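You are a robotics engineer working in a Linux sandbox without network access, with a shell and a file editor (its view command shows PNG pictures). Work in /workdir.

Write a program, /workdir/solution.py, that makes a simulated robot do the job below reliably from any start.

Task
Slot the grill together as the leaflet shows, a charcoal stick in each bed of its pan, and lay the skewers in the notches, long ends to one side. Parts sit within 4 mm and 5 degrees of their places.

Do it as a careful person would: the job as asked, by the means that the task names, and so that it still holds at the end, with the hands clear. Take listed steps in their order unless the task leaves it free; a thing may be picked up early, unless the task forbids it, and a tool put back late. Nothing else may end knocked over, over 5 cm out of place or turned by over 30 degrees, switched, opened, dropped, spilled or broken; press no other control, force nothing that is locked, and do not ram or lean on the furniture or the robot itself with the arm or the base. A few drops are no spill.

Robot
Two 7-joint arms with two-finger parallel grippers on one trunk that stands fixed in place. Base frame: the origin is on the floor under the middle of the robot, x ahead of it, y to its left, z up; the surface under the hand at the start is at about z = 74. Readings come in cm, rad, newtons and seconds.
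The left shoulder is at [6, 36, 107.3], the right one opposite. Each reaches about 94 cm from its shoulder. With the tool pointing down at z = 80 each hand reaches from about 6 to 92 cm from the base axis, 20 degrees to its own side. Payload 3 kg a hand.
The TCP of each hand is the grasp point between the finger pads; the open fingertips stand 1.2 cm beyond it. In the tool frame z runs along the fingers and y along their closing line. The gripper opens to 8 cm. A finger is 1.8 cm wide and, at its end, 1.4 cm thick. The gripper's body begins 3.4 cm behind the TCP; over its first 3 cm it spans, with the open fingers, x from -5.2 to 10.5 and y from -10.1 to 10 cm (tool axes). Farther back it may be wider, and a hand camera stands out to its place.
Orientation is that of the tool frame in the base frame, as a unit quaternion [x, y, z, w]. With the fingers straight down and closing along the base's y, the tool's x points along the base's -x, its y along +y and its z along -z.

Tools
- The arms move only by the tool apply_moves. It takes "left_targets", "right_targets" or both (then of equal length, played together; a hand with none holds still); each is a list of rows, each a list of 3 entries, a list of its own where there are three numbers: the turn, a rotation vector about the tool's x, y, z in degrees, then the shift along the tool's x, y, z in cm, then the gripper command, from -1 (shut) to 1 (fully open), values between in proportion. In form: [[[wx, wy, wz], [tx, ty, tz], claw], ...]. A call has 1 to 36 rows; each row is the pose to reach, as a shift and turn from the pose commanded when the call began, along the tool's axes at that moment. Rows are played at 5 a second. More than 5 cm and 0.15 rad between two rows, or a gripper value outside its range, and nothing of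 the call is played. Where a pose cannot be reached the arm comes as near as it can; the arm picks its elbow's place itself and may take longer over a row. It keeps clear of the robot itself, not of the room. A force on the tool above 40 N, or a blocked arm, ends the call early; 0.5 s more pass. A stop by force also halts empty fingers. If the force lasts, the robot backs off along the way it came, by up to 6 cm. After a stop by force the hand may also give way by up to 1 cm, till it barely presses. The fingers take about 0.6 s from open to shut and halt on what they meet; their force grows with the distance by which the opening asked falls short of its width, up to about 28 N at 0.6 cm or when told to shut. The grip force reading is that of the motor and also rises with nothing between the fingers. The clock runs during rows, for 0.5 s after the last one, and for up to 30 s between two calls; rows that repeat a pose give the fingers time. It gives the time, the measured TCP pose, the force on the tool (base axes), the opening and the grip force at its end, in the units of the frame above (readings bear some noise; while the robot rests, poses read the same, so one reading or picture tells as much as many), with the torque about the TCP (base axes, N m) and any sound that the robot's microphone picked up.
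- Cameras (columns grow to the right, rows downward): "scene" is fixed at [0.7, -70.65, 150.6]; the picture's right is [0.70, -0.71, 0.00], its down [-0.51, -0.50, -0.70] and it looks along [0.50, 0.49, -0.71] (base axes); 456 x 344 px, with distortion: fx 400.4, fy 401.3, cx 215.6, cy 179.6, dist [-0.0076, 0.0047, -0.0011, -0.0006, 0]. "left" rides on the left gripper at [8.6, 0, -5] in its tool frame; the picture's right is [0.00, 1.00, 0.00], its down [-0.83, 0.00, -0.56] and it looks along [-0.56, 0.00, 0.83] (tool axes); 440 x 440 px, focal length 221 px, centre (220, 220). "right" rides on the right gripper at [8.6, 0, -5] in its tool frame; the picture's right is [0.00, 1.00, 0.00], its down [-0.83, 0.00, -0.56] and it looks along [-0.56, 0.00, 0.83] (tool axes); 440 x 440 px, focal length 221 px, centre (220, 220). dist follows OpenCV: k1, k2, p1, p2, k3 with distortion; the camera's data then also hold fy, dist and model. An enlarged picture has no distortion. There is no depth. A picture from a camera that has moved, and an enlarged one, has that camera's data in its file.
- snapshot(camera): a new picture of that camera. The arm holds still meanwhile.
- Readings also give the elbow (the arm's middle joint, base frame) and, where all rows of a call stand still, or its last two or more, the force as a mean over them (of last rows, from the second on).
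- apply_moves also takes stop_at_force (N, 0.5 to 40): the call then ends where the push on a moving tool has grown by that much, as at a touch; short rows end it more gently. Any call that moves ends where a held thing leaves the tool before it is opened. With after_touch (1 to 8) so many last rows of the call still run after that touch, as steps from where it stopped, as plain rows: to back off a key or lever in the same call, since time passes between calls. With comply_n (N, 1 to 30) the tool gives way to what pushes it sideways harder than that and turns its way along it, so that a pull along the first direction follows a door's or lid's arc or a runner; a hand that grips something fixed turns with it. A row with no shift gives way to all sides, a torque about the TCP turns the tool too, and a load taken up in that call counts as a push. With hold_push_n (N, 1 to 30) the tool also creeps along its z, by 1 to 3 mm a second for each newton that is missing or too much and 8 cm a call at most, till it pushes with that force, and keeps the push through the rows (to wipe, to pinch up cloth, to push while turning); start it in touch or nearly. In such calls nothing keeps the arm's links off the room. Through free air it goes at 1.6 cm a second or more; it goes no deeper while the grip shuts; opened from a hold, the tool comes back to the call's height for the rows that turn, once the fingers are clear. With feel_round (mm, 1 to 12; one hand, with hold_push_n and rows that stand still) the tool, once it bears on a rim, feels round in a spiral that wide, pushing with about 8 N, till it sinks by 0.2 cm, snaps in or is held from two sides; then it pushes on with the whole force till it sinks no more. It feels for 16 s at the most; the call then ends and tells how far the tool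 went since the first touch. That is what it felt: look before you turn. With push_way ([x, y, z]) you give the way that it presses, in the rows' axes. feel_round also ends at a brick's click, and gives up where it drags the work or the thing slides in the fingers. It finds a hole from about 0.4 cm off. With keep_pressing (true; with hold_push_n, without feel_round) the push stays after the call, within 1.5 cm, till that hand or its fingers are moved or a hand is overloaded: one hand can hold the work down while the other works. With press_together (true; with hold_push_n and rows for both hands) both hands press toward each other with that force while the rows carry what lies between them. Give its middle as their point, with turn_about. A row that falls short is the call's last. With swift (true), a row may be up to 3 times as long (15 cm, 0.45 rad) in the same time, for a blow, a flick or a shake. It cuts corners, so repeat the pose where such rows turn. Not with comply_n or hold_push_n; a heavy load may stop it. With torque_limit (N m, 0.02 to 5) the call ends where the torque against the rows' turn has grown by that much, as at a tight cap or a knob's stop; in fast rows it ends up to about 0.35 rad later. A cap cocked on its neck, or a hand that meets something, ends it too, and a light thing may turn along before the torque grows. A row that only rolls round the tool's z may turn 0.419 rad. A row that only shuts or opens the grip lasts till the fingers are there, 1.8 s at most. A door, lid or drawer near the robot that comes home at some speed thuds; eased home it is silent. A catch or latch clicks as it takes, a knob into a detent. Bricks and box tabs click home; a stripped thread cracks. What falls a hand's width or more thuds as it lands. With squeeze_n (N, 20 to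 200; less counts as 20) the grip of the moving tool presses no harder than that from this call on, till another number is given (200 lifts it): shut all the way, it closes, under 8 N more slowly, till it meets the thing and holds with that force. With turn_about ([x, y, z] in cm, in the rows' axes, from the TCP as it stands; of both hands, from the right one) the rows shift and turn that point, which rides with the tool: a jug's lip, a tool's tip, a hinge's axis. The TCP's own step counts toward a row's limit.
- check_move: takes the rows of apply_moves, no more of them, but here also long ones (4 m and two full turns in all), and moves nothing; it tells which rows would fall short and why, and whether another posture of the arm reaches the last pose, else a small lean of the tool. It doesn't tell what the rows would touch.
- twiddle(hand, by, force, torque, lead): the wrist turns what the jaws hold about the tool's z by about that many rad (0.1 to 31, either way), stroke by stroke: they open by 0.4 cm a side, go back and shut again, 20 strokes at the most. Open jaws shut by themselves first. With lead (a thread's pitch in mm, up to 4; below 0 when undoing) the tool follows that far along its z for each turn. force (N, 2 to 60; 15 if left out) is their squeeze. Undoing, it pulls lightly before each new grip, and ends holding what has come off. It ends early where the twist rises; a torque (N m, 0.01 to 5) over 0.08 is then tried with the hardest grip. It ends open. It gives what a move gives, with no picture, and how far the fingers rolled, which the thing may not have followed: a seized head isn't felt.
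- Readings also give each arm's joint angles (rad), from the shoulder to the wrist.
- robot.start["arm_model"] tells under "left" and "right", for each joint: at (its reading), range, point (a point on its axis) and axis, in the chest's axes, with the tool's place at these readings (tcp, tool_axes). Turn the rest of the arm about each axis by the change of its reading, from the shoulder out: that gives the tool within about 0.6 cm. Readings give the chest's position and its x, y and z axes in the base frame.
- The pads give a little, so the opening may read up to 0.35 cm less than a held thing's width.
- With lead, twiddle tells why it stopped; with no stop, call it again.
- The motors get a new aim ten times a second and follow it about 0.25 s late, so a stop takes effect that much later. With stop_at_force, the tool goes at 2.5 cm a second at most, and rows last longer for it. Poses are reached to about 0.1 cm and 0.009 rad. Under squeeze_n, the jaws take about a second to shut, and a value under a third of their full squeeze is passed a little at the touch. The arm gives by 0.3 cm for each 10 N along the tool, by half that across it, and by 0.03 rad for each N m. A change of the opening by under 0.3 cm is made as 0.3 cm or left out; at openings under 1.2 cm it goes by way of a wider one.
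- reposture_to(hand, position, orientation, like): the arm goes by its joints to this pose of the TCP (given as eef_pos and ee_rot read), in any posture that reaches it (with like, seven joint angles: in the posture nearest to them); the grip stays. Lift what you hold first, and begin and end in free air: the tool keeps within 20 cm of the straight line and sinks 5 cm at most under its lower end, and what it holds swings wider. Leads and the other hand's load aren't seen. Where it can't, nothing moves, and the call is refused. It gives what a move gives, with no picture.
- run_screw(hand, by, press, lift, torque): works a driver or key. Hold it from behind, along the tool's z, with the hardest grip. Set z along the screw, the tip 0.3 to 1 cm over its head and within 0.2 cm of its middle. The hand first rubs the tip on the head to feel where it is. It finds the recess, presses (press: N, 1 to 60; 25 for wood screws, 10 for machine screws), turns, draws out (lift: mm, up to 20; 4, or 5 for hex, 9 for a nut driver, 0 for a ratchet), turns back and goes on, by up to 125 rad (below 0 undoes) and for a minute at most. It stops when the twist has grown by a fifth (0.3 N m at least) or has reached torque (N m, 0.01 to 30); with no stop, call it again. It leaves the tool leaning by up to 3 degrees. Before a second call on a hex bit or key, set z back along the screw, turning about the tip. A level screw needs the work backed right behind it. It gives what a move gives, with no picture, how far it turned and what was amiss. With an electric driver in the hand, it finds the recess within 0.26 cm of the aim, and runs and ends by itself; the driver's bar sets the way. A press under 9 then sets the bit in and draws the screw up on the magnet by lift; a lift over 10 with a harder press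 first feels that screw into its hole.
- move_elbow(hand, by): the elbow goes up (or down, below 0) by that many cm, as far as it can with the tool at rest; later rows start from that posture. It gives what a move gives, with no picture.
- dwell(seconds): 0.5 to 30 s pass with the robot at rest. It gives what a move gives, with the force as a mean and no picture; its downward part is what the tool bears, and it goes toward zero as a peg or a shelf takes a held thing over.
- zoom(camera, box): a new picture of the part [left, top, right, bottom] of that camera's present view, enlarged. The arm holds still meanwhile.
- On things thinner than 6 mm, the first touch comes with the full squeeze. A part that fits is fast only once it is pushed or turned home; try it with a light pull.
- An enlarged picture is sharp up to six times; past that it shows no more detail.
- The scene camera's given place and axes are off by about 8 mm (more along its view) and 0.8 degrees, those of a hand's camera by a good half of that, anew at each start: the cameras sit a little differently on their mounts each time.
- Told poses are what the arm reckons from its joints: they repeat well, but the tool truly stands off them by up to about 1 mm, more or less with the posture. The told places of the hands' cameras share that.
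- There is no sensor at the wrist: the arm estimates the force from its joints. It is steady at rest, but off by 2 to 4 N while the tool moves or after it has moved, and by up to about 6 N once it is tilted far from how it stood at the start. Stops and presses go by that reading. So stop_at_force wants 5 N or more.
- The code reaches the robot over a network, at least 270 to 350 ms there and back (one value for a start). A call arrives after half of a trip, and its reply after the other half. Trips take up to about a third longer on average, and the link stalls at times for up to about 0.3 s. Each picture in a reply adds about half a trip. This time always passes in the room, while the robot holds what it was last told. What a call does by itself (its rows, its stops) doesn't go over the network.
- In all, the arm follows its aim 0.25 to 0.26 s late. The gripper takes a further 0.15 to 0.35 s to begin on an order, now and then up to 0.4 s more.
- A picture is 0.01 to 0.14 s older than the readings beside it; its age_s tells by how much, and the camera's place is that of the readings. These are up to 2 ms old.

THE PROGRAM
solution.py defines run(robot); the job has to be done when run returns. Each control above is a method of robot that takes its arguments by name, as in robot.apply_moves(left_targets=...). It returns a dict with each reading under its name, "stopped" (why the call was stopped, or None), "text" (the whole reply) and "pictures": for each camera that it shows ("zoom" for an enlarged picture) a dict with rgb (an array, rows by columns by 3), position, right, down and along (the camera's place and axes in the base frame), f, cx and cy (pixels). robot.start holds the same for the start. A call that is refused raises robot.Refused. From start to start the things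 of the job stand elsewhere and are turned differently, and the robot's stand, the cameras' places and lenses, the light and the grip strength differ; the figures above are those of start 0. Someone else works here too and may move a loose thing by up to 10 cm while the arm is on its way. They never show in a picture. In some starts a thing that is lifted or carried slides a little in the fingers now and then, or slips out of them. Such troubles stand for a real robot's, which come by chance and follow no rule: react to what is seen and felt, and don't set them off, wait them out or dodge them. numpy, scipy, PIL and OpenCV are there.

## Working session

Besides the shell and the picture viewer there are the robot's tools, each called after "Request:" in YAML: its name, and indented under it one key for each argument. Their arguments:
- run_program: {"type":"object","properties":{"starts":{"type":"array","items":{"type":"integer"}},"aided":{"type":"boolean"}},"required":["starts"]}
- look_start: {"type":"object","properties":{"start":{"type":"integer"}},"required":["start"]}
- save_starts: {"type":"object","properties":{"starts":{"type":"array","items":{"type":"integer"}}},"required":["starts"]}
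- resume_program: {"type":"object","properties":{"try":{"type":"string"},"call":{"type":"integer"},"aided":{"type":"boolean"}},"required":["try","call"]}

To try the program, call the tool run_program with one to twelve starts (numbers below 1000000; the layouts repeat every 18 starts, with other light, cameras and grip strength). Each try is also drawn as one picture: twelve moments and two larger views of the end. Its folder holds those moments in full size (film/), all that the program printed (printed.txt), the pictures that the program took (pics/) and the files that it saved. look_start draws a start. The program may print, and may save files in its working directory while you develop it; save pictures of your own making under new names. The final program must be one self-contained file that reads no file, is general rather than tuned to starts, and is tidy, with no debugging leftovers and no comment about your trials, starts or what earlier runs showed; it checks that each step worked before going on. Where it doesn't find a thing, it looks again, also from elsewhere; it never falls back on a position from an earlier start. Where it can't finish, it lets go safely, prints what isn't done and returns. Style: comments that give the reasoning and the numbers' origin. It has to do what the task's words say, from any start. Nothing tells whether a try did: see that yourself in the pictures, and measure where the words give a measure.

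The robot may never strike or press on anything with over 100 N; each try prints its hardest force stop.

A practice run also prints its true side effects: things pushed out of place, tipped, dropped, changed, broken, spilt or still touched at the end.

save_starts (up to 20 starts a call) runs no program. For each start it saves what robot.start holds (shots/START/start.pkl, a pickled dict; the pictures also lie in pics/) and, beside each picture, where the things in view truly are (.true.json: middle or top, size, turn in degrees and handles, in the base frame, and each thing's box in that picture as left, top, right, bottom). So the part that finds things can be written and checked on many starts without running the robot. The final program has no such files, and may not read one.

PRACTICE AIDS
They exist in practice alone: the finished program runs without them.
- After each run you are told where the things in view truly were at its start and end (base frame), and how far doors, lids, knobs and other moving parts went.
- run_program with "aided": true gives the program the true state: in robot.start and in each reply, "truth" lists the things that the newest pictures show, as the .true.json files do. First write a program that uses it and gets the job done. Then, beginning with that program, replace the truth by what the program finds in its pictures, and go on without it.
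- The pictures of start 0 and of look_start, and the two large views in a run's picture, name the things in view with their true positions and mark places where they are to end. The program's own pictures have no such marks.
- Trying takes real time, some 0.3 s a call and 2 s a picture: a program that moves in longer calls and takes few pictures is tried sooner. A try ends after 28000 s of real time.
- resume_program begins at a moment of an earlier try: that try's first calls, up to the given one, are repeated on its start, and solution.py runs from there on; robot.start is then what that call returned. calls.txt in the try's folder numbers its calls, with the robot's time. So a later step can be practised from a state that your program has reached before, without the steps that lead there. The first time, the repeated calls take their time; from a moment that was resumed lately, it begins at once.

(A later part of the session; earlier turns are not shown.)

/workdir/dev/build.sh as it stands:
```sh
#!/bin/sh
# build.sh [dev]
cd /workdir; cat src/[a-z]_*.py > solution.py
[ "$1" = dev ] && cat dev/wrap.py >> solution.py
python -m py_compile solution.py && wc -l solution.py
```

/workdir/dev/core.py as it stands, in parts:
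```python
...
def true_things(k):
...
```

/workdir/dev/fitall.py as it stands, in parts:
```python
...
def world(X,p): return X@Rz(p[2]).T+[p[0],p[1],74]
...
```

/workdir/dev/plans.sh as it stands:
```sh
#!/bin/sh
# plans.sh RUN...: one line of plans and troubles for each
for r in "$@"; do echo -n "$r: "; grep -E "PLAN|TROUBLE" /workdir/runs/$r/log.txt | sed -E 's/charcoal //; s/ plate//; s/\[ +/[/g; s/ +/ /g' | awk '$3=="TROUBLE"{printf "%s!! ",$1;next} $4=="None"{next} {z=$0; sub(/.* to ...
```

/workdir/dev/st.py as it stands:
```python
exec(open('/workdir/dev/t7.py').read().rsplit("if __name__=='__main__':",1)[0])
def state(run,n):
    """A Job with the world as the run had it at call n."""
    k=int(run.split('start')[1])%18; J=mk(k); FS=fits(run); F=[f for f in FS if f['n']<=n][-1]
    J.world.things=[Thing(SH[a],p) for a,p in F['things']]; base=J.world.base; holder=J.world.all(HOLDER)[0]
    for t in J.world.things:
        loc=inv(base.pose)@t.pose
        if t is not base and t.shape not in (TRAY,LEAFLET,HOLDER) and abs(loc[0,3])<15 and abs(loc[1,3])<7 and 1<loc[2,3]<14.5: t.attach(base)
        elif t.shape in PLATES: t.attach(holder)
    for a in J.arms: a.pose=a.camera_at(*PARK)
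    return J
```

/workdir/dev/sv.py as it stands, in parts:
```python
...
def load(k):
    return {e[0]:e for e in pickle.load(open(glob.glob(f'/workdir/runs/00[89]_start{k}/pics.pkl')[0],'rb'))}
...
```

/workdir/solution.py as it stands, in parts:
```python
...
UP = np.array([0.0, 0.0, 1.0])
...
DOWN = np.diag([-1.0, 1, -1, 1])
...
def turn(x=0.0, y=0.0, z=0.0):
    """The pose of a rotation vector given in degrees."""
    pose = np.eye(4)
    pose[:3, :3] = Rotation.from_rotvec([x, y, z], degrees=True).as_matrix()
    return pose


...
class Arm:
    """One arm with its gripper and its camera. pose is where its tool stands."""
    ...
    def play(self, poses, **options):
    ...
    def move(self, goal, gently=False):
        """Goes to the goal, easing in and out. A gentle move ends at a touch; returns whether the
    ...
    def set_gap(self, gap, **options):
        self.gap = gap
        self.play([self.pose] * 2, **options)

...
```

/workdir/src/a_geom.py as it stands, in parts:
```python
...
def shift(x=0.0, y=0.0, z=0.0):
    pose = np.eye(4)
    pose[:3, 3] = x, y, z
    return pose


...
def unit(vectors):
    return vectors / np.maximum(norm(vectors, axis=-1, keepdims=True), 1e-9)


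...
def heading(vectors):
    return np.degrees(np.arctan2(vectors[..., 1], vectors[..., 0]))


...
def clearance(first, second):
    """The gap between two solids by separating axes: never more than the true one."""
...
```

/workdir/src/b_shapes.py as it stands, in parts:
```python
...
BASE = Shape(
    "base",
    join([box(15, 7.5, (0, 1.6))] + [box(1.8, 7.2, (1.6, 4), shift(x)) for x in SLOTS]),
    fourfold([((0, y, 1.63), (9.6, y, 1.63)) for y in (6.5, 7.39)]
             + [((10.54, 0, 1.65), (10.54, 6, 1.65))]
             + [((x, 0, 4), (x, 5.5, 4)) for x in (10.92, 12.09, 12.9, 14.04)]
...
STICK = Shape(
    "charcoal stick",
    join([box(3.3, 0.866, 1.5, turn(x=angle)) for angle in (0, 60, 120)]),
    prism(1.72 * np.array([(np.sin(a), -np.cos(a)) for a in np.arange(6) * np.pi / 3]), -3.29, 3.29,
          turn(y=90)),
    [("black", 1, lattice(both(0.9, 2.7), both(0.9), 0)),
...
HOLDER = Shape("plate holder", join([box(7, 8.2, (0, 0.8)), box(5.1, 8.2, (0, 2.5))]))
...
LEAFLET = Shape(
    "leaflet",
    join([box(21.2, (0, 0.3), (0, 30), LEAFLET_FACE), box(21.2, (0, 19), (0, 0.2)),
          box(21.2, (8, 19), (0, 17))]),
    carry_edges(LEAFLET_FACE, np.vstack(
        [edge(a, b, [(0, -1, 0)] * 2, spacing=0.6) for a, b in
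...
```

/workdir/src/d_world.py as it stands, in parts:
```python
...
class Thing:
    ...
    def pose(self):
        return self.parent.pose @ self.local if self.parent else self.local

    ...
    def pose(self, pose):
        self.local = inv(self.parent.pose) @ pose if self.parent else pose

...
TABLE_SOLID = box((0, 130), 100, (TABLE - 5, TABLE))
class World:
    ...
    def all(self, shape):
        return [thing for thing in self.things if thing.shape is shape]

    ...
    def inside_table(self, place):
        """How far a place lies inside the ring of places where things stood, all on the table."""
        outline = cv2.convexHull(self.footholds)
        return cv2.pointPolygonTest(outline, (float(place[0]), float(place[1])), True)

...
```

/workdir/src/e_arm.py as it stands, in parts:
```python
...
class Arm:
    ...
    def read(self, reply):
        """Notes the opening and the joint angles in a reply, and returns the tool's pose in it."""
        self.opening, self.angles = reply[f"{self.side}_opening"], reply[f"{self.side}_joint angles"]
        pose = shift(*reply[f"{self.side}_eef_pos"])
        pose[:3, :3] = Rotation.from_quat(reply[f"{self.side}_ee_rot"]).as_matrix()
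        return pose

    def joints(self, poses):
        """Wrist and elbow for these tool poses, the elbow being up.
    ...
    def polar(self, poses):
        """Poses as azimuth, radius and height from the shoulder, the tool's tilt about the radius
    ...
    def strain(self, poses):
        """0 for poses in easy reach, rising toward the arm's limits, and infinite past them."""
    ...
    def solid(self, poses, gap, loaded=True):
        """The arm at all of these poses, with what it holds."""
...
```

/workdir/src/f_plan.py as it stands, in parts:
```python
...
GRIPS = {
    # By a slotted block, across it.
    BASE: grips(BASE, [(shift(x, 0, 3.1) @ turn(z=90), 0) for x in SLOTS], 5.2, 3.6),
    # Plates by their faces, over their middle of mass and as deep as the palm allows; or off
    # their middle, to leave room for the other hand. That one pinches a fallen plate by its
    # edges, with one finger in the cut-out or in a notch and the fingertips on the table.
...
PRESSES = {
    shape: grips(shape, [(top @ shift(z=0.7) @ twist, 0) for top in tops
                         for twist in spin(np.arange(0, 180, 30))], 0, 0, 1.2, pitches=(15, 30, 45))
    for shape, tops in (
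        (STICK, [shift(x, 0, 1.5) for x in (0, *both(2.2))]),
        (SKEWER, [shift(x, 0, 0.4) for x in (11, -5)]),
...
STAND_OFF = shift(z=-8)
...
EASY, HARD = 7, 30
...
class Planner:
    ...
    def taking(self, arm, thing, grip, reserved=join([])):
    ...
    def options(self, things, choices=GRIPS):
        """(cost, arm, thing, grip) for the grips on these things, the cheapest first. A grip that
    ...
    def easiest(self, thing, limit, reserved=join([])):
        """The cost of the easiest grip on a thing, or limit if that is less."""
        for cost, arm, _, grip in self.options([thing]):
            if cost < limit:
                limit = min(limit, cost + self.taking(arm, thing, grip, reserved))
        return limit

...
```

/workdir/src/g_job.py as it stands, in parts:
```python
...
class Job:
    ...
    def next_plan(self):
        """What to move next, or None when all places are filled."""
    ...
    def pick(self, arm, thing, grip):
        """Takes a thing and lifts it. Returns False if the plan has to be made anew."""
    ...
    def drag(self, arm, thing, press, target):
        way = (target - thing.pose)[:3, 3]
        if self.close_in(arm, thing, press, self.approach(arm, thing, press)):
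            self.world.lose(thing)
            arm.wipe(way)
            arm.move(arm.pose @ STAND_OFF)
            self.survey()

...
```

View /workdir/pics/a.png

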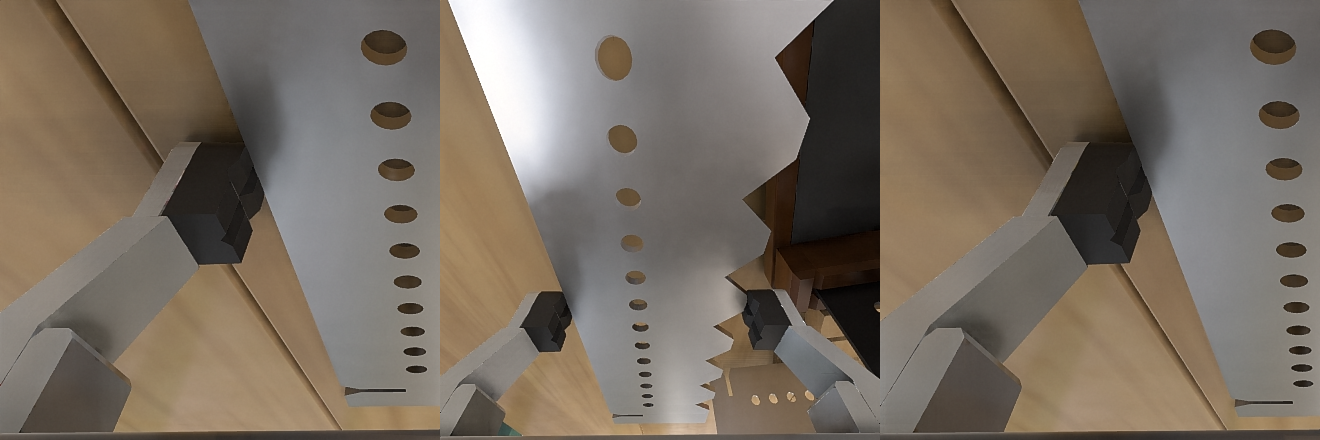

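```bash
cd /workdir; cat > dev/moves.py <<'E'
"""Lists how things moved between truths while not held."""
import pickle,glob,sys,numpy as np
for d in sorted(sum((glob.glob('/workdir/runs/'+p) for p in sys.argv[1:]),[])):
    try: st,calls=pickle.load(open(d+'/rec.pkl','rb'))
    except Exception: continue
    print(d[14:],open(d+'/printed.txt').read().replace('\n',' | ')[:420])
E
python dev/moves.py '020_*' '026_*'; grep -E "PLAN|TROUBLE|search charcoal|SEARCH. charcoal" runs/020_start6/log.txt | cut -c1-170 | sed -n 1,22p
```

```text
020_start20 #82 Trouble: the pan slipped out of the fingers. | #120 Trouble: no pan is to be seen. | #156 Trouble: no pan is to be seen. | #192 Trouble: no pan is to be seen. | #228 Trouble: no pan is to be seen. | Not done: 1 x pan, 4 x charcoal stick, 2 x side plate, 7 x skewer. | calls 228 time 647 cpu 129 | 
020_start22 The grill is built and laid. | calls 418 time 1064 cpu 54 | 
020_start23 The grill is built and laid. | calls 394 time 998 cpu 65 | 
020_start25 #230 Trouble: the skewer slipped out of the fingers. | The grill is built and laid. | calls 429 time 1089 cpu 61 | 
020_start28 The grill is built and laid. | calls 397 time 966 cpu 55 | 
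020_start6 #34 Trouble: the charcoal stick is not where it should be. | #113 Trouble: the end plate slipped out of the fingers. | #143 Trouble: the left arm did not get where it was sent. | #281 Trouble: there is no way to get a charcoal stick to its place. | #298 Trouble: there is no way to get a charcoal stick to its place. | #314 Trouble: there is no way to get a charcoal stick to its place. | #330 Trouble: there is no way t
026_start36 #245 Trouble: the side plate slipped out of the fingers. | #302 Trouble: there is no way to get a charcoal stick to its place. | #342 Trouble: there is no way to get a charcoal stick to its place. | #378 Trouble: there is no way to get a charcoal stick to its place. | #414 Trouble: there is no way to get a charcoal stick to its place. | #450 Trouble: there is no way to get a charcoal stick to its place. | Not done: 1
026_start37 #128 Trouble: the charcoal stick slipped out of the fingers. | The grill is built and laid. | calls 433 time 1076 cpu 73 | 
026_start38 #102 Trouble: the charcoal stick is not where it should be. | #214 Trouble: the side plate slipped out of the fingers. | The grill is built and laid. | calls 437 time 1143 cpu 89 | 
026_start39 #273 Trouble: the fingers missed the skewer. | #369 Trouble: the skewer slipped out of the fingers. | #428 Trouble: there is no way to get a skewer to its place. | #445 Trouble: there is no way to get a skewer to its place. | #481 Trouble: there is no way to get a skewer to its place. | #517 Trouble: there is no way to get a skewer to its place. | #553 Trouble: there is no way to get a skewer to its place. | Not done
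026_start40 The grill is built and laid. | calls 417 time 1071 cpu 68 | 
026_start41 The grill is built and laid. | calls 398 time 1014 cpu 90 | 
#27 t52 search charcoal stick [61.13 31.48 75.5 ] y68.2 0.7s
#27 t52 search charcoal stick [44.37  9.48 75.49] y-179.9 0.7s
#27 t52 search charcoal stick [89.03 25.35 75.5 ] y87.9 0.7s
#27 t52 search charcoal stick [83.14  4.48 75.5 ] y-46.0 0.7s
#27 t52 PLAN left charcoal stick cost 6.2 from [83.14  4.48 75.5 ] y-46.0 to [75.  27.  75.5] y90.0 grip [  0.17  -0.04  -0.6  -23.39   2.46 166.46] 2.9s
#34 t89 TROUBLE the charcoal stick is not where it should be
#53 t138 search charcoal stick [90.74  7.26 75.5 ] y141.1 0.7s
#53 t138 PLAN right skewer cost 0.8 from [ 66.91 -28.41  75.09] y-22.6 to [ 54.   -33.    75.05] y30.0 grip [-6.3  0.  -0.4  0.   0.   0. ] 2.8s
#68 t183 PLAN right base cost 0.1 from [ 75.01 -11.62  73.98] y1.1 to [73.51 -8.62 73.98] y61.1 grip [ 12.5   0.   -3.1   0.    0.  -90. ] 0.4s
#81 t217 PLAN right end plate cost 0.1 from [61.49  6.27 74.77] y-2.2 to [ 67.55 -19.56  75.61] y-28.6 grip [   0.    0.   -7.   -0.   -0. -180.] 0.4s
#102 t266 PLAN left end plate cost 0.8 from [61.66 10.27 74.79] y-2.1 to [79.55  2.39 75.63] y-28.6 grip [ 0.  0. -7.  0. -5.  0.] 0.6s
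#113 t297 TROUBLE the end plate slipped out of the fingers
#132 t338 PLAN left end plate cost 0.7 from [61.61 10.28 74.69] y-2.1 to [79.49  2.44 75.59] y-28.6 grip [ 0.  0. -7.  0. -5.  0.] 0.6s
#143 t377 TROUBLE the left arm did not get where it was sent
#163 t423 PLAN left end plate cost 0.4 from [ 32.18  61.29 101.51] y-45.3 to [79.49  2.45 75.59] y-28.6 grip [ 0.  0. -7.  0. -5.  0.] 0.0s
#175 t458 PLAN right pan cost 0.1 from [ 48.88 -13.63  73.87] y85.8 to [73.54 -8.54 80.48] y61.1 grip [ 0.    3.85 -2.5   0.    0.    0.  ] 0.5s
#200 t522 PLAN left charcoal stick cost 1.2 from [61.14 31.52 75.5 ] y66.2 to [ 69.28 -15.81  82.32] y-28.6 grip [ 0.09  0.   -0.61  0.   -8.    0.  ] 0.3s
#221 t572 PLAN right charcoal stick cost 1.2 from [44.37  9.49 75.48] y-179.8 to [ 72.12 -11.08  82.36] y151.3 grip [-1.1   0.   -0.62  0.    0.    0.  ] 0.4s
#243 t626 PLAN left charcoal stick cost 5.1 from [89.09 25.36 75.5 ] y87.1 to [75.  27.  75.5] y30.0 grip [ -0.     0.14  -0.38  15.69 -15.69  89.  ] 1.3s
#261 t673 PLAN left charcoal stick cost 1.2 from [75.04 27.04 75.49] y30.2 to [74.78 -6.14 82.38] y151.5 grip [  -0.09   -0.     -0.61  -12.56   -0.   -179.56] 0.3s
#281 t717 TROUBLE there is no way to get a charcoal stick to its place
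#298 t758 TROUBLE there is no way to get a charcoal stick to its place
```

```bash
cd /workdir; cat > /tmp/q.py <<'E'
exec(open('/workdir/dev/st.py').read())
J=state('020_start6',281)
for t in J.world.all(STICK):
    if t.parent is None:
        print(t.pose[:3,3],heading(t.pose[:3,0]),J.planner.easiest(t,HARD)); p=J.planner.drag(t); print(p and (p.cost,p.target[:3,3],p.grip.pick[:3,2]))
for k in (0,): 
    for s,p in true_things(k): print(s.name,p[:3,3],round(heading(p[:3,0])))
E
python /tmp/q.py; cat dev/mc.py
```

```text
[90.74  7.29 75.5 ] 140.99231664701844 30
None
pan [ 40.6 -14.1  74. ] -96
charcoal stick [32.  13.5 75.5] 101
charcoal stick [53.6 24.1 75.5] -18
charcoal stick [60.  35.5 75.5] -2
charcoal stick [76.9  0.3 75.5] -132
base [ 55.5 -15.   74. ] -90
end plate [51.7  8.4 74.8] 7
end plate [52.2  4.4 74.8] 7
side plate [50.7 16.3 74.8] 7
side plate [51.2 12.3 74.8] 7
skewer [ 29.11 -20.91  75.1 ] 81
skewer [ 35.16 -45.35  76.1 ] -93
skewer [ 43.66 -45.85  76.1 ] -93
skewer [ 52.26 -46.35  76.1 ] -93
skewer [ 56.55 -33.1   75.1 ] -180
skewer [ 56.56 -46.55  76.1 ] -93
exec(open('/workdir/dev/t7.py').read().rsplit("if __name__=='__main__':",1)[0])
def case(k,seed,far=10):
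    """A world with one small thing moved, and the grill built up to its step."""
    rng=np.random.default_rng([k,seed]); J=mk(k); W=J.world
    if J.shifting(W.base): W.base.pose=J.stands[0][0]; J.stands=None
    shape=[STICK,SKEWER][seed%2]; t=rng.choice(W.all(shape)); build(J,2 if shape is STICK else 4,[t]); p0=t.pose
    for _ in range(200):
        a=rng.uniform(0,6.3); d=rng.uniform(3,far); p=W.lying(shape,shift(d*np.cos(a),d*np.sin(a))@p0@turn(z=rng.uniform(-15,15)))
        if clearance(shift(z=.05)@p@shape.solid,W.solid(t))>0 and W.inside_table(p[:3,3])>-8: t.pose=p; return J,t
    return J,t
if __name__=='__main__':
    bad=[]; n=0
    for k in range(int(sys.argv[1]),18,2):
        for seed in range(int(sys.argv[2])):
            J,t=case(k,seed); c=J.planner.easiest(t,HARD); n+=1
            if c>=HARD:
                near=min((o for o in J.world.things if o is not t),key=lambda o:clearance(t.solid,o.solid))
                print(k,seed,t.shape.name,t.pose[:3,3].round(1),round(heading(t.pose[:3,0])),near.shape.name,'%.1f'%clearance(t.solid,near.solid),'reach',sum(np.isfinite(o[0]) for o in J.planner.options([t])),flush=True)
    print('of',n)
```

```bash
cd /workdir; cat > /tmp/q.py <<'E'
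exec(open('/workdir/dev/st.py').read())
J=state('020_start6',60)
print([t.shape.name[:3] for t in J.world.things])
for t in J.world.all(STICK):
    if t.parent is None:
        print(t.pose[:3,3],heading(t.pose[:3,0]),J.planner.easiest(t,HARD))
p=J.next_plan(); print(p.thing.shape.name,p.thing.pose[:3,3],p.cost,p.target[:3,3],p.grip.pick[:3,2])
E
python /tmp/q.py; dev/plans.sh $(cd runs; ls -d 02[1-5]_*) 2>/dev/null | cut -c1-260; grep -l "" runs/02[1-5]_*/printed.txt | while read f; do echo "$f $(tail -2 $f | head -1)"; done
```

```text
['bas', 'lea', 'pla', 'end', 'end', 'sid', 'sid', 'pan', 'ske', 'ske', 'ske', 'ske', 'ske', 'ske', 'ske', 'ske', 'cha', 'cha', 'cha', 'cha']
[61.1  31.5  75.49] 66.29102844878322 0.0
[44.34  9.47 75.49] -179.9909754919287 1.1
[89.02 25.35 75.5 ] 87.98806444024457 4.5
[90.74  7.26 75.5 ] 141.14928054735557 30
skewer [ 67.   -28.47  75.07] 0.8465047729986592 [ 54.   -33.    75.05] [ 0.  0. -1.]
021_start6: 
022_start6: 
023_start1: #27Pen #40Psi> #53Psi> #66Pen #79Psi> #92Psi> #105Pen #107!! #124Ppa> 
023_start10: #27Pen #40Psi> #53Ppa> 
023_start4: #27Pen #40Psi> #53Psi> #66Pen #79Psi> #93Psi> #106Pen #119Ppa> 
023_start8: #27Pen #40Psi> #53Psi> #66Pen #79Psi> #92Psi> #101!! #120Pen #133Ppa> 
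024_start20: 
025_start13: #27Rst> #44!! #65Rst> #83Ren #106Ren #118!! #139Ren #158Rpa #173!! #192Rpa #211Rst #231Lst #252Lst #269!! #288Lst #307Lst> #323Lst #343Rsi #367Rsi #389Rsk #411Rsk #428!! #448Rsk #467Rsk #487Rsk #507Rsk #523!! #543Rsk #561Rsk #580!! #600Rsk #614!! 
025_start2: #27Ren #49Ren #73Lpa #91!! #109Lpa #130Lst #149!! #168Lst #184!! #222Rst #242Lst #265Lst #285Lst #305Rsi #324!! #344Rsi #366Lsi #388Rsk #409Rsk #429Rsk #446!! #466Rsk #485Rsk #507Rsk #525!! #545Rsk #561!! #601Rsk #607!! #646Rsk #667Rsk #687!! #724!
025_start7: #27Len #42!! #61Len #82Len #103Lpa #120!! #138Lpa #158Rst #172!! #193Rst #213Lst #231!! #251Lst #270Lst #290Lst #310Lsi #333Lsi #359Rsk #376!! #397Rsk #416Rsk #435!! #455Rsk #471!! #511Rsk #530Rsk #550Rsk #570Rsk #592Rsk> #613Lsk #634Rsk 
025_start8: #27Ren #48Ren #72Lpa #88!! #127Lpa #148Lst #166!! 
runs/021_start6/printed.txt stopped in row 3 (left hand): the held thing left the tool; the commanded pose is now the measured one [60.87, 10.25, 90.93] 0.0 1.5
runs/022_start6/printed.txt None [60.9, 10.18, 90.62] 0.28 8.100000000000023
runs/023_start1/printed.txt Not done: 2 x end plate, 1 x pan, 4 x charcoal stick, 2 x side plate, 7 x skewer.
runs/023_start10/printed.txt Not done: 2 x end plate, 1 x pan, 4 x charcoal stick, 2 x side plate, 7 x skewer.
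runs/023_start4/printed.txt Not done: 2 x end plate, 1 x pan, 4 x charcoal stick, 2 x side plate, 7 x skewer.
runs/023_start8/printed.txt Not done: 2 x end plate, 1 x pan, 4 x charcoal stick, 2 x side plate, 7 x skewer.
runs/024_start20/printed.txt None [52.54, -9.74, 85.88] 0.28
runs/025_start13/printed.txt The grill is built and laid.
runs/025_start2/printed.txt Not done: 1 x skewer.
runs/025_start7/printed.txt The grill is built and laid.
runs/025_start8/printed.txt 
```

```bash
cd /workdir; cat > /tmp/q.py <<'E'
exec(open('/workdir/dev/st.py').read())
J=state('020_start6',60)
t=J.world.all(STICK)[-1]; arm=J.arms[0]
for G in (GRIPS,PRESSES):
    R=[]
    for g in G[STICK]:
        p=t.pose@g.pick; w,e=arm.joints(p); bend=np.degrees(np.arccos(unit(w-e)@p[:3,2]))
        R.append((round(norm(w-arm.shoulder),1),round(bend),round(float(arm.polar(p)[5])),float(arm.strain(p)),float(arm.strain(p@STAND_OFF)),float(J.planner.taking(arm,t,g)),g.cost,p[:3,2].round(2)))
    for r in sorted(R,key=lambda r:r[0])[:8]: print(r)
    print()
print(J.world.inside_table(t.pose[:3,3]))
E
python /tmp/q.py | sed 's/np.float64//g'
```

```text
((70.1), 21, -204, inf, inf, inf, 13.666666666666666, array([ 0.58, -0.3 , -0.75]))
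((70.1), 20, -192, 0.45097705998741533, inf, inf, 16.066666666666666, array([ 0.63, -0.17, -0.75]))
((70.1), 21, -24, 0.0714441342403429, 0.715182700442597, inf, 13.666666666666666, array([ 0.58, -0.3 , -0.75]))
((70.1), 20, -12, 0.13287503263093156, inf, inf, 16.066666666666666, array([ 0.63, -0.17, -0.75]))
((70.2), 21, -176, 0.0637411725376491, 0.764006742840405, inf, 12.2, array([ 0.62, -0.15, -0.77]))
((70.2), 21, 4, 0.0637411725376491, 0.764006742840405, inf, 12.2, array([ 0.62, -0.15, -0.77]))
((70.2), 22, -189, 0.370549439845008, 0.987289777269764, inf, 14.4, array([ 0.57, -0.29, -0.77]))
((70.2), 22, -9, 0.03608467267225811, 0.5785697130075194, inf, 14.4, array([ 0.57, -0.29, -0.77]))

((68.8), 15, -171, 0.45178719960763014, inf, inf, 5.625, array([ 0.7 , -0.11, -0.71]))
((68.8), 15, 9, 0.4517871996076321, inf, inf, 5.625, array([ 0.7 , -0.11, -0.71]))
((69.1), 23, -201, inf, inf, inf, 5.625, array([ 0.55, -0.44, -0.71]))
((69.1), 23, -21, 0.024360581889278272, 0.15863269736118102, inf, 5.625, array([ 0.55, -0.44, -0.71]))
((70.6), 38, -171, 0.09879903895159628, 0.0, 0.0, 3.75, array([ 0.49, -0.08, -0.87]))
((70.6), 38, 9, 0.09879903895160227, 0.0, inf, 3.75, array([ 0.49, -0.08, -0.87]))
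((70.6), 41, -140, 0.10264269809700305, 0.0, inf, 5.625, array([ 0.66,  0.26, -0.71]))
((70.6), 41, 40, 0.10264269809700305, 0.0, inf, 5.625, array([ 0.66,  0.26, -0.71]))

5.548818563105158
```

```bash
cd /workdir; cat > /tmp/q.py <<'E'
exec(open('/workdir/dev/st.py').read())
J=state('020_start6',60)
t=J.world.all(STICK)[-1]; arm=J.arms[0]
n=0
for c,a,_,g in J.planner.options([t]):
    if c<99:
        pose=t.pose@g.pick
        S=arm.solid(pose @ np.array([shift(z=-back) for back in (0, 2, 4, 6, 8)]), g.gap, False)
        print('%.1f'%c,pose[:3,2].round(2),pose[:3,0].round(2),g.pick[:3,3].round(1),[(o.shape.name,round(clearance(S,o.solid),2)) for o in J.world.things if o is not t and clearance(S,o.solid)<1],'table %.2f'%clearance(S,TABLE_SOLID))
        n+=1
        if n>14: break
print([(o.shape.name,o.pose[:3,3].round(0),round(heading(o.pose[:3,0]))) for o in J.world.things if o.shape in (BASE,HOLDER,LEAFLET)])
E
python /tmp/q.py | sed 's/np.float64//g'
```

```text
7.1 [ 0.42 -0.34 -0.84] [-0.65  0.53 -0.54] [ 2.5 -0.   0.5] [('side plate', (-1.42))] table -0.23
7.1 [ 0.5  -0.4  -0.77] [-0.6   0.48 -0.64] [ 1.5 -0.   0.5] [('end plate', (-0.2)), ('side plate', (0.09)), ('side plate', (-1.78))] table -1.62
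7.3 [ 0.5  -0.4  -0.77] [-0.6   0.48 -0.64] [ 2.6 -0.   0.5] [('end plate', (0.17)), ('side plate', (0.52)), ('side plate', (-1.78))] table -1.62
9.1 [ 0.49 -0.25 -0.84] [-0.75  0.38 -0.54] [2.5 0.1 0.5] [('end plate', (0.32)), ('end plate', (-0.24)), ('side plate', (-1.4)), ('side plate', (-0.94))] table -0.23
9.5 [ 0.57 -0.29 -0.77] [-0.68  0.35 -0.64] [1.5 0.1 0.5] [('end plate', (-1.54)), ('end plate', (-2.33)), ('side plate', (-1.63)), ('side plate', (-1.85))] table -1.62
9.7 [ 0.49 -0.25 -0.84] [ 0.75 -0.38  0.54] [2.5 0.1 0.5] [('end plate', (0.32)), ('end plate', (-0.24)), ('side plate', (0.76))] table 0.42
10.2 [ 0.57 -0.29 -0.77] [ 0.68 -0.35  0.64] [1.5 0.1 0.5] [('end plate', (-1.54)), ('end plate', (-2.33)), ('side plate', (-1.06)), ('side plate', (-1.85))] table 0.35
10.2 [ 0.57 -0.29 -0.77] [-0.68  0.35 -0.64] [2.6 0.1 0.5] [('end plate', (-1.15)), ('end plate', (-2.08)), ('side plate', (-1.4)), ('side plate', (-1.91))] table -1.62
10.3 [ 0.41 -0.5  -0.77] [-0.48  0.59 -0.64] [ 2.6 -0.1  0.5] [('side plate', (-0.07))] table -1.62
11.0 [ 0.57 -0.29 -0.77] [ 0.68 -0.35  0.64] [2.6 0.1 0.5] [('end plate', (-1.15)), ('end plate', (-2.08)), ('side plate', (-0.89)), ('side plate', (-1.84))] table 0.35
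11.7 [ 0.53 -0.13 -0.84] [ 0.81 -0.2   0.54] [2.5 0.1 0.5] [('end plate', (-1.92)), ('end plate', (-1.62))] table 0.42
11.7 [ 0.53 -0.13 -0.84] [-0.81  0.2  -0.54] [2.5 0.1 0.5] [('end plate', (-1.92)), ('end plate', (-1.62)), ('side plate', (-1.46))] table -0.23
11.8 [ 0.42 -0.34 -0.84] [-0.65  0.53 -0.54] [ 2.6 -0.   0.6] [('side plate', (-1.42))] table -0.16
12.1 [ 0.5  -0.4  -0.77] [-0.6   0.48 -0.64] [ 2.6 -0.   0.5] [('end plate', (0.24)), ('side plate', (0.58)), ('side plate', (-1.78))] table -1.56
12.2 [ 0.62 -0.15 -0.77] [ 0.74 -0.18  0.64] [1.5 0.2 0.5] [('end plate', (-4.44)), ('end plate', (-3.97)), ('side plate', (-1.39)), ('side plate', (-0.9))] table 0.35
[('base', array([ 75., -12.,  74.]), 1), ('leaflet', array([ 84., -43.,  74.]), -93), ('plate holder', array([62., 12., 74.]), -2)]
```

```bash
cd /workdir; sed -i "s/'reach',sum(np.isfinite(o\[0\]) for o in J.planner.options(\[t\])),flush=True)/'reach',sum(np.isfinite(o[0]) for o in J.planner.options([t])),(lambda p:p and 'DRAG %.1f len %.1f way %.0f tilt %.0f'%(p.cost,norm((p.target-t.pose)[:3,3]),heading(t.pose[:3,:3].T@(p.target-t.pose)[:3,3]),np.degrees(np.arccos(-(t.pose@p.grip.pick)[2,2]))))(J.planner.drag(t)),flush=True)/" dev/mc.py; (timeout 560 python dev/mc.py 0 20 > /tmp/m0.txt &  timeout 560 python dev/mc.py 1 20 > /tmp/m1.txt; wait); cat /tmp/m0.txt /tmp/m1.txt
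```

```text
0 19 skewer [ 66.4 -42.   75. ] -97 skewer board 1.5 reach 1854 DRAG 1.8 len 9.0 way -0 tilt 0
6 14 charcoal stick [92.2 18.9 75.5] 97 base 5.0 reach 5 DRAG 5.1 len 6.0 way 30 tilt 30
6 18 charcoal stick [50.9 11.5 75.5] 171 plate holder 0.3 reach 2365 DRAG 1.9 len 6.0 way -0 tilt 0
10 15 skewer [ 77.9 -10.8  75. ] 89 base 5.0 reach 954 DRAG 2.4 len 12.0 way 180 tilt 0
12 1 skewer [ 68.  -26.4  75. ] 83 skewer board 0.8 reach 1436 DRAG 2.1 len 10.5 way 180 tilt 0
12 7 skewer [ 63.2 -25.   76. ] -86 skewer board 0.0 reach 1842 DRAG 6.9 len 3.0 way -180 tilt 15
12 17 skewer [ 69.5 -26.7  75. ] 94 leaflet 0.2 reach 1733 None
14 5 skewer [ 70.8 -30.5  75. ] 83 leaflet 0.3 reach 1336 DRAG 2.4 len 12.0 way 180 tilt 0
14 11 skewer [ 63.9 -27.3  75. ] -84 skewer 0.8 reach 1887 DRAG 1.6 len 4.5 way -0 tilt 0
14 19 skewer [ 69.7 -29.6  75. ] 86 leaflet 1.7 reach 1430 DRAG 2.1 len 10.5 way 180 tilt 0
16 12 charcoal stick [70.6 28.5 75.5] -36 side plate 0.9 reach 659 DRAG 0.7 len 3.0 way 60 tilt 0
16 19 skewer [ 74.3 -31.4  75. ] -81 skewer board 0.3 reach 1885 DRAG 1.5 len 7.5 way -0 tilt 0
of 180
1 8 charcoal stick [93.4  2.6 75.5] -141 base 5.0 reach 0 None
1 10 charcoal stick [88.4 10.5 75.5] -141 base 5.0 reach 102 DRAG 4.4 len 3.0 way -150 tilt 30
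1 11 skewer [ 78.1 -30.8  75. ] -89 leaflet 3.0 reach 1564 DRAG 3.0 len 15.0 way 0 tilt 0
3 11 skewer [ 61.8 -26.3  76. ] -81 skewer board 0.1 reach 1969 DRAG 3.0 len 4.5 way -180 tilt 0
5 5 skewer [ 57.5 -22.6  76. ] -93 skewer board -0.0 reach 1700 None
9 4 charcoal stick [76.4 24.2 75.5] 128 base 0.6 reach 565 DRAG 4.0 len 7.5 way -120 tilt 0
11 11 skewer [ 51.2 -22.   76. ] -84 skewer board 0.1 reach 2117 DRAG 2.2 len 3.0 way 0 tilt 0
13 1 skewer [ 77.6 -46.5  75. ] -83 leaflet 0.8 reach 1638 None
15 8 charcoal stick [94.1 52.7 75.5] -83 base 5.0 reach 0 DRAG 11.0 len 4.5 way -120 tilt 45
15 10 charcoal stick [87.1 13.1 75.5] 29 base 1.8 reach 300 None
15 14 charcoal stick [95.6 49.4 75.5] -83 base 5.0 reach 0 None
15 16 charcoal stick [92.1 26.5 75.5] 40 charcoal stick 2.7 reach 127 DRAG 7.7 len 3.0 way 30 tilt 30
15 18 charcoal stick [96.6 14.  75.5] 35 base 5.0 reach 0 None
17 4 charcoal stick [86.8 11.7 75.5] 133 base 2.7 reach 208 DRAG 4.7 len 4.5 way 0 tilt 30
17 13 skewer [ 79.3 -40.5  75. ] -88 leaflet 0.0 reach 1561 DRAG 3.7 len 9.0 way -0 tilt 15
17 18 charcoal stick [69.9 19.2 75.5] 13 plate holder 0.0 reach 1375 DRAG 2.2 len 7.5 way 0 tilt nan
of 180/workdir/dev/mc.py:18: RuntimeWarning: invalid value encountered in arccos
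  print(k,seed,t.shape.name,t.pose[:3,3].round(1),round(heading(t.pose[:3,0])),near.shape.name,'%.1f'%clearance(t.solid,near.solid),'reach',sum(np.isfinite(o[0]) for o in J.planner.options([t])),(lambda p:p and 'DRAG %.1f len %.1f way %.0f tilt %.0f'%(p.cost,norm((p.target-t.pose)[:3,3]),heading(t.pose[:3,:3].T@(p.target-t.pose)[:3,3]),np.degrees(np.arccos(-(t.pose@p.grip.pick)[2,2]))))(J.planner.drag(t)),flush=True)
```

```bash
cd /workdir; dev/build.sh; cat >> solution.py <<'E'

def run(robot):
    np.set_printoptions(precision=2, suppress=True)
    last = {}
    class R:
        start, Refused = robot.start, robot.Refused
        def apply_moves(s, **k):
            r = robot.apply_moves(**k); last.update(r); return r
        def __getattr__(s, n): return getattr(robot, n)
    def where(arm, name, near):
        T = robot.snapshot(camera=arm.side)["truth"]
        t = min((t for t in T if name in t["name"]), key=lambda t: norm(np.array(t["centre"][:2]) - near[:2]))
        return np.array(t["centre"]), t["yaw"]
    modes = [("d", 0.1), ("d", 0.2), ("d", 0.3), ("h", 3), ("h", 5)]
    for side, name, near, cases in (
            ("left", "stick", (60, 35.5), [(0, (4, 0, 0)), (0, (0, 4, 0)), (30, (-4, 0, 0))]),
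            ("right", "skewer", (29.6, -17.8), [(0, (0.15, 1, 0))])):
        arm = Arm(R(), side); near = np.array(near, float)
        arm.gap = 0
        arm.move(shift(*near, 100) @ DOWN)
        arm.set_gap(0, squeeze_n=200)
        for pitch, way in cases:
            for k, (mode, amount) in enumerate(modes):
                near, yaw = where(arm, name, near)
                sign = (-1) ** k if name == "stick" else 1
                w = np.array(way, float) * sign
                if name == "skewer":
                    along = np.array([np.cos(np.radians(yaw - 90)), np.sin(np.radians(yaw - 90)), 0])
                    along *= np.sign(along[1]); top = near + 7.85 * along + 0.4 * UP; w = 3 * along
                else:
                    top = near + 1.5 * UP
                goal = shift(*top + 0.7 * UP) @ turn(z=180) @ DOWN @ turn(y=pitch) @ shift(z=-1.2)
                if goal[0, 2] < -0.1: goal = shift(*top + 0.7 * UP) @ turn(z=180) @ DOWN @ turn(y=-pitch) @ shift(z=-1.2)
                arm.move(shift(z=6) @ goal); arm.move(goal)
                arm.move(shift(z=-2) @ arm.pose, gently=True); z = arm.pose[2, 3]
                shares = np.r_[0, 0, np.linspace(0, 1, 9)]
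                if mode == "d": arm.play([shift(*w * s - amount * UP) @ arm.pose for s in shares])
                else: arm.play([shift(*w * s) @ arm.pose for s in np.r_[0, 0, 0, shares]], hold_push_n=amount, push_way=(-UP @ arm.pose[:3, :3]).tolist())
                note = (last[side + "_contact_force"], arm.opening, (last["stopped"] or "")[:14])
                arm.move(shift(z=10) @ arm.pose)
                new, yaw2 = where(arm, name, near)
                print(name[:2], pitch, mode, amount, "z %.1f" % z, w[:2], "->", (new - near)[:2], yaw2 - yaw, *note)
E
```

```text
2006 solution.py
```

Request:
run_program:
  starts: [0]
  aided: true

```text
start 0: the program ran to its end; ended at 256 s after 146 calls; force stops 4, the hardest at 40 N; side effects: none; picture: runs/031_start0/film.png
truly, at the start (base frame, cm): grill base middle [55.5, -15.0, 76.0], turned -90.0 degrees; grill end plate middle [51.7, 8.4, 79.8], turned -83.0 degrees; notched side plate middle [50.7, 16.3, 78.6], turned 7.0 degrees; grill end plate middle [52.2, 4.4, 79.8], turned -83.0 degrees; notched side plate middle [51.2, 12.3, 78.6], turned 7.0 degrees; charcoal pan middle [40.6, -14.1, 75.2], turned -96.0 degrees; charcoal stick middle [32.0, 13.5, 75.5], turned 11.0 degrees; charcoal stick middle [60.0, 35.5, 75.5], turned -92.0 degrees; charcoal stick middle [53.6, 24.1, 75.5], turned -108.0 degrees; charcoal stick middle [76.9, 0.3, 75.5], turned 138.0 degrees; pork skewer middle [35.0, -48.5, 76.1], turned -3.0 degrees; pork skewer middle [53.4, -33.1, 75.1], turned -90.0 degrees; pork skewer middle [43.5, -49.0, 76.1], turned -3.0 degrees; pork skewer middle [29.6, -17.8, 75.1], turned 171.0 degrees; pork skewer middle [52.1, -49.5, 76.1], turned -3.0 degrees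; pork skewer middle [56.4, -49.7, 76.1], turned -3.0 degrees
truly, at the end (base frame, cm): grill base middle [55.5, -15.0, 76.0], turned -90.0 degrees; grill end plate middle [51.7, 8.4, 79.8], turned -83.0 degrees; notched side plate middle [50.7, 16.3, 78.6], turned 7.0 degrees; grill end plate middle [52.2, 4.4, 79.8], turned -83.0 degrees; notched side plate middle [51.2, 12.3, 78.6], turned 7.0 degrees; charcoal pan middle [40.6, -14.1, 75.2], turned -96.0 degrees; charcoal stick middle [32.0, 13.5, 75.5], turned 11.0 degrees; charcoal stick middle [55.9, 38.1, 75.5], turned -95.0 degrees; charcoal stick middle [53.6, 24.1, 75.5], turned -108.0 degrees; charcoal stick middle [76.9, 0.3, 75.5], turned 138.0 degrees; pork skewer middle [35.0, -48.5, 76.1], turned -3.0 degrees; pork skewer middle [53.4, -33.1, 75.1], turned -90.0 degrees; pork skewer middle [43.5, -49.0, 76.1], turned -3.0 degrees; pork skewer middle [31.1, -6.7, 75.1], turned 172.0 degrees; pork skewer middle [52.1, -49.5, 76.1], turned -3.0 degrees; pork skewer middle [56.4, -49.7, 76.1], turned -3.0 degrees
st 0 d 0.1 z 78.3 [4. 0.] -> [ 1.4 -0.3] 0.0 [0.1, 0.5, 4.3] 0.86 stopped in row
st 0 d 0.2 z 78.3 [-4. -0.] -> [-3.4  0. ] -1.0 [2.1, 0.1, 5.0] 0.0 
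st 0 d 0.3 z 78.3 [4. 0.] -> [3.4 0. ] 0.0 [-2.9, 0.7, 8.9] 0.0 
st 0 h 3 z 78.3 [-4. -0.] -> [-0.7 -0.1] 0.0 [2.7, -2.2, 3.5] 0.0 
st 0 h 5 z 78.3 [4. 0.] -> [0.3 0. ] 0.0 [-0.1, -0.9, 1.3] 0.0 stopped in row
st 0 d 0.1 z 78.3 [0. 4.] -> [0.1 3.7] 0.0 [1.2, -3.2, 3.8] 0.02 
st 0 d 0.2 z 78.3 [-0. -4.] -> [ 0.  -3.6] 1.0 [0.5, 0.2, 6.0] 0.0 
st 0 d 0.3 z 78.3 [0. 4.] -> [0.1 1.7] 0.0 [1.6, -1.5, 1.7] 0.0 stopped in row
st 0 h 3 z 78.2 [-0. -4.] -> [ 0.1 -2.2] 0.0 [-0.7, 0.0, 1.9] 0.0 
st 0 h 5 z 78.3 [0. 4.] -> [0.  3.5] -3.0 [0.2, -3.2, 4.3] 0.02 
st 30 d 0.1 z 78.6 [-4.  0.] -> [-4.  0.] 0.0 [1.4, -1.2, 2.4] 0.0 
st 30 d 0.2 z 78.5 [ 4. -0.] -> [3.9 0. ] 0.0 [-1.9, -0.2, 6.6] 0.0 
st 30 d 0.3 z 78.6 [-4.  0.] -> [-4.  0.] 0.0 [4.1, -0.8, 8.8] 0.0 
st 30 h 3 z 78.6 [ 4. -0.] -> [ 2.5 -0.1] 0.0 [-1.1, -1.4, 2.0] 0.0 
st 30 h 5 z 78.6 [-4.  0.] -> [-3.8  0. ] 0.0 [3.2, -2.0, 4.2] 0.0 
sk 0 d 0.1 z 76.2 [0.47 2.96] -> [0.4 2.7] 0.0 [0.8, -2.1, 4.3] 0.0 
sk 0 d 0.2 z 76.2 [0.47 2.96] -> [0.5 2.9] 0.0 [0.1, -3.6, 7.6] 0.0 
sk 0 d 0.3 z 76.2 [0.47 2.96] -> [0.4 2.6] 1.0 [0.7, -2.0, 9.0] 0.0 
sk 0 h 3 z 76.2 [0.42 2.97] -> [0.  0.4] 0.0 [1.7, -1.5, 4.1] 0.0 
sk 0 h 5 z 76.2 [0.42 2.97] -> [0.2 2.5] 0.0 [0.7, -1.9, 4.1] 0.02
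```

```bash
cd /workdir; dev/build.sh; cat >> solution.py <<'E'

def run(robot):
    np.set_printoptions(precision=2, suppress=True)
    last = {}
    class R:
        start, Refused = robot.start, robot.Refused
        def apply_moves(s, **k):
            r = robot.apply_moves(**k); last.update(r); return r
        def __getattr__(s, n): return getattr(robot, n)
    arm = Arm(R(), "right")
    def say(tag): print(" ", tag, "z %.2f op %.2f" % (last["right_eef_pos"][2], arm.opening), last["right_contact_force"][2], (last["stopped"] or "")[:14], end=";")
    def plate():
        T = robot.snapshot(camera="right")["truth"]
        t = min((t for t in T if t["name"] == "notched side plate"), key=lambda t: abs(t["centre"][0] - 68))
        print(" plate", t["centre"], t["yaw"], t["tilt"]); return shift(*t["centre"][:2], 74.15) @ turn(z=t["yaw"]) @ turn(x=90) @ shift(z=-3.8)
    arm.move(arm.pose @ shift(z=-3))
    for n, (x, deeper, rows) in enumerate([(-3.4, 0.4, 20), (-3.4, 0.4, 5), (-3.4, 0.15, 20), (-1.7, 0.4, 5), (-1.7, 0.15, 5)]):
        P = plate()
        goal = P @ shift(x, 0, 3.75) @ turn(x=-90) @ turn(z=180) @ DOWN @ shift(z=-0.98)
        if goal[1, 0] > 0: goal = goal @ turn(z=180)
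        print(n, x, deeper, rows, goal[:3, 3], end=": ")
        arm.move(goal @ shift(z=-2))
        arm.move(goal @ shift(z=0.5), gently=True); say("touch")
        if arm.pose[2, 3] > 75.6: arm.move(goal @ shift(z=-2)); continue
        base = arm.pose; arm.pose = aim = base
        arm.play([base @ shift(z=deeper)] * 2)
        arm.set_gap(0, squeeze_n=200); say("shut")
        s = np.linspace(0, 1, rows + 1)[1:]; s = s * s * (3 - 2 * s)
        arm.play([shift(z=6 * k) @ aim for k in s]); say("up")
        plate()
        if arm.opening > 3:
            arm.play([arm.pose] * 30); say("wait"); plate()
            arm.move(aim, gently=True)
        arm.set_gap(8); arm.move(shift(z=3) @ aim)
E
```

```text
2006 solution.py
```

Request:
resume_program:
  try: "028_start36"
  call: 453
  aided: true

```text
start 36: the program ran to its end; ended at 1375 s after 58 calls; force stops 1, the hardest at 40 N; side effects: none; picture: runs/032_start36/film.png
truly, at the start (base frame, cm): grill base middle [55.5, -15.0, 76.0], turned -90.0 degrees; grill end plate middle [51.7, 8.3, 79.8], turned -83.0 degrees; notched side plate middle [50.7, 16.3, 78.6], turned 7.0 degrees; grill end plate middle [52.2, 4.4, 79.8], turned -83.0 degrees; notched side plate middle [51.2, 12.3, 78.6], turned 7.0 degrees; charcoal pan middle [40.6, -14.2, 75.2], turned -96.0 degrees; charcoal stick middle [32.0, 13.5, 75.5], turned 11.0 degrees; charcoal stick middle [60.0, 35.4, 75.5], turned -92.0 degrees; charcoal stick middle [53.6, 24.1, 75.5], turned -108.0 degrees; charcoal stick middle [76.9, 0.3, 75.5], turned 138.0 degrees; pork skewer middle [34.9, -48.5, 76.1], turned -3.0 degrees; pork skewer middle [53.4, -33.1, 75.1], turned -90.0 degrees; pork skewer middle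 [43.5, -49.0, 76.1], turned -3.0 degrees; pork skewer middle [29.6, -17.8, 75.1], turned 171.0 degrees; pork skewer middle [52.1, -49.5, 76.1], turned -3.0 degrees; pork skewer middle [56.4, -49.7, 76.1], turned -3.0 degrees
truly, at the end (base frame, cm): grill base middle [55.4, -15.0, 76.0], turned -90.0 degrees; grill end plate middle [55.3, -2.4, 80.6], turned -90.0 degrees; notched side plate middle [50.7, 16.1, 78.6], turned 7.0 degrees; grill end plate middle [55.4, -27.5, 80.6], turned -90.0 degrees; notched side plate middle [66.7, 0.8, 74.1], turned -82.0 degrees; charcoal pan middle [55.2, -14.9, 81.7], turned -90.0 degrees; charcoal stick middle [55.2, -6.5, 82.4], turned -91.0 degrees; charcoal stick middle [55.3, -23.1, 82.4], turned -88.0 degrees; charcoal stick middle [54.9, -12.2, 82.4], turned -90.0 degrees; charcoal stick middle [55.2, -17.7, 82.4], turned 90.0 degrees; pork skewer middle [34.9, -48.5, 76.1], turned -3.0 degrees; pork skewer middle [30.3, 1.4, 75.1], turned -60.0 degrees; pork skewer middle [43.5, -49.0, 76.1], turned -3.0 degrees; pork skewer middle [29.6, -17.8, 75.1], turned 171.0 degrees; pork skewer middle [52.1, -49.5, 76.1], turned -3.0 degrees; pork skewer middle [56.4, -49.7, 76.1], turned -3.0 degrees
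 plate [68.3, -1.2, 74.1] -93.0 90
0 -3.4 0.4 20 [68.53  2.19 75.13]:   touch z 75.32 op 7.97 -0.2 stopped in row;  shut z 75.34 op 7.25 7.3 ;  up z 80.86 op 7.25 -5.3 ; plate [67.2, 0.1, 75.0] -94.0 77
  wait z 80.91 op 0.00 0.1 stopped in row; plate [67.2, 0.1, 75.0] -93.0 80
 plate [66.3, 0.7, 75.0] -83.0 77
1 -3.4 0.4 5 [65.94  4.08 75.13]:   touch z 75.36 op 7.99 0.6 stopped in row;  shut z 75.32 op 7.13 8.8 ;  up z 78.73 op 0.00 0.4 stopped in row; plate [66.9, 0.6, 74.1] -84.0 90
 plate [66.9, 0.6, 74.1] -84.0 90
2 -3.4 0.15 20 [66.59  3.99 75.13]:   touch z 75.32 op 7.97 0.8 stopped in row;  shut z 75.34 op 7.25 3.3 ;  up z 81.16 op 7.25 -5.8 ; plate [66.8, 0.6, 79.6] -84.0 90
  wait z 81.15 op 7.25 -5.9 ; plate [66.8, 0.6, 79.6] -84.0 90
 plate [66.8, 0.6, 74.1] -84.0 90
3 -1.7 0.4 5 [66.67  2.3  75.13]:   touch z 75.32 op 7.99 1.2 stopped in row;  shut z 75.36 op 7.99 0.7 stopped in row;  up z 80.63 op 4.90 0.8 stopped in row; plate [66.7, 0.8, 74.1] -82.0 90
  wait z 80.62 op 0.00 1.1 ; plate [66.7, 0.8, 74.1] -82.0 90
 plate [66.7, 0.8, 74.1] -82.0 90
4 -1.7 0.15 5 [66.51  2.49 75.13]:   touch z 75.33 op 7.99 1.5 stopped in row;  shut z 75.33 op 7.58 5.6 ;  up z 81.16 op 7.58 -3.5 ; plate [66.8, 0.8, 79.9] -82.0 90
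  wait z 81.14 op 7.58 -3.7 ; plate [66.8, 0.8, 79.9] -82.0 90
```

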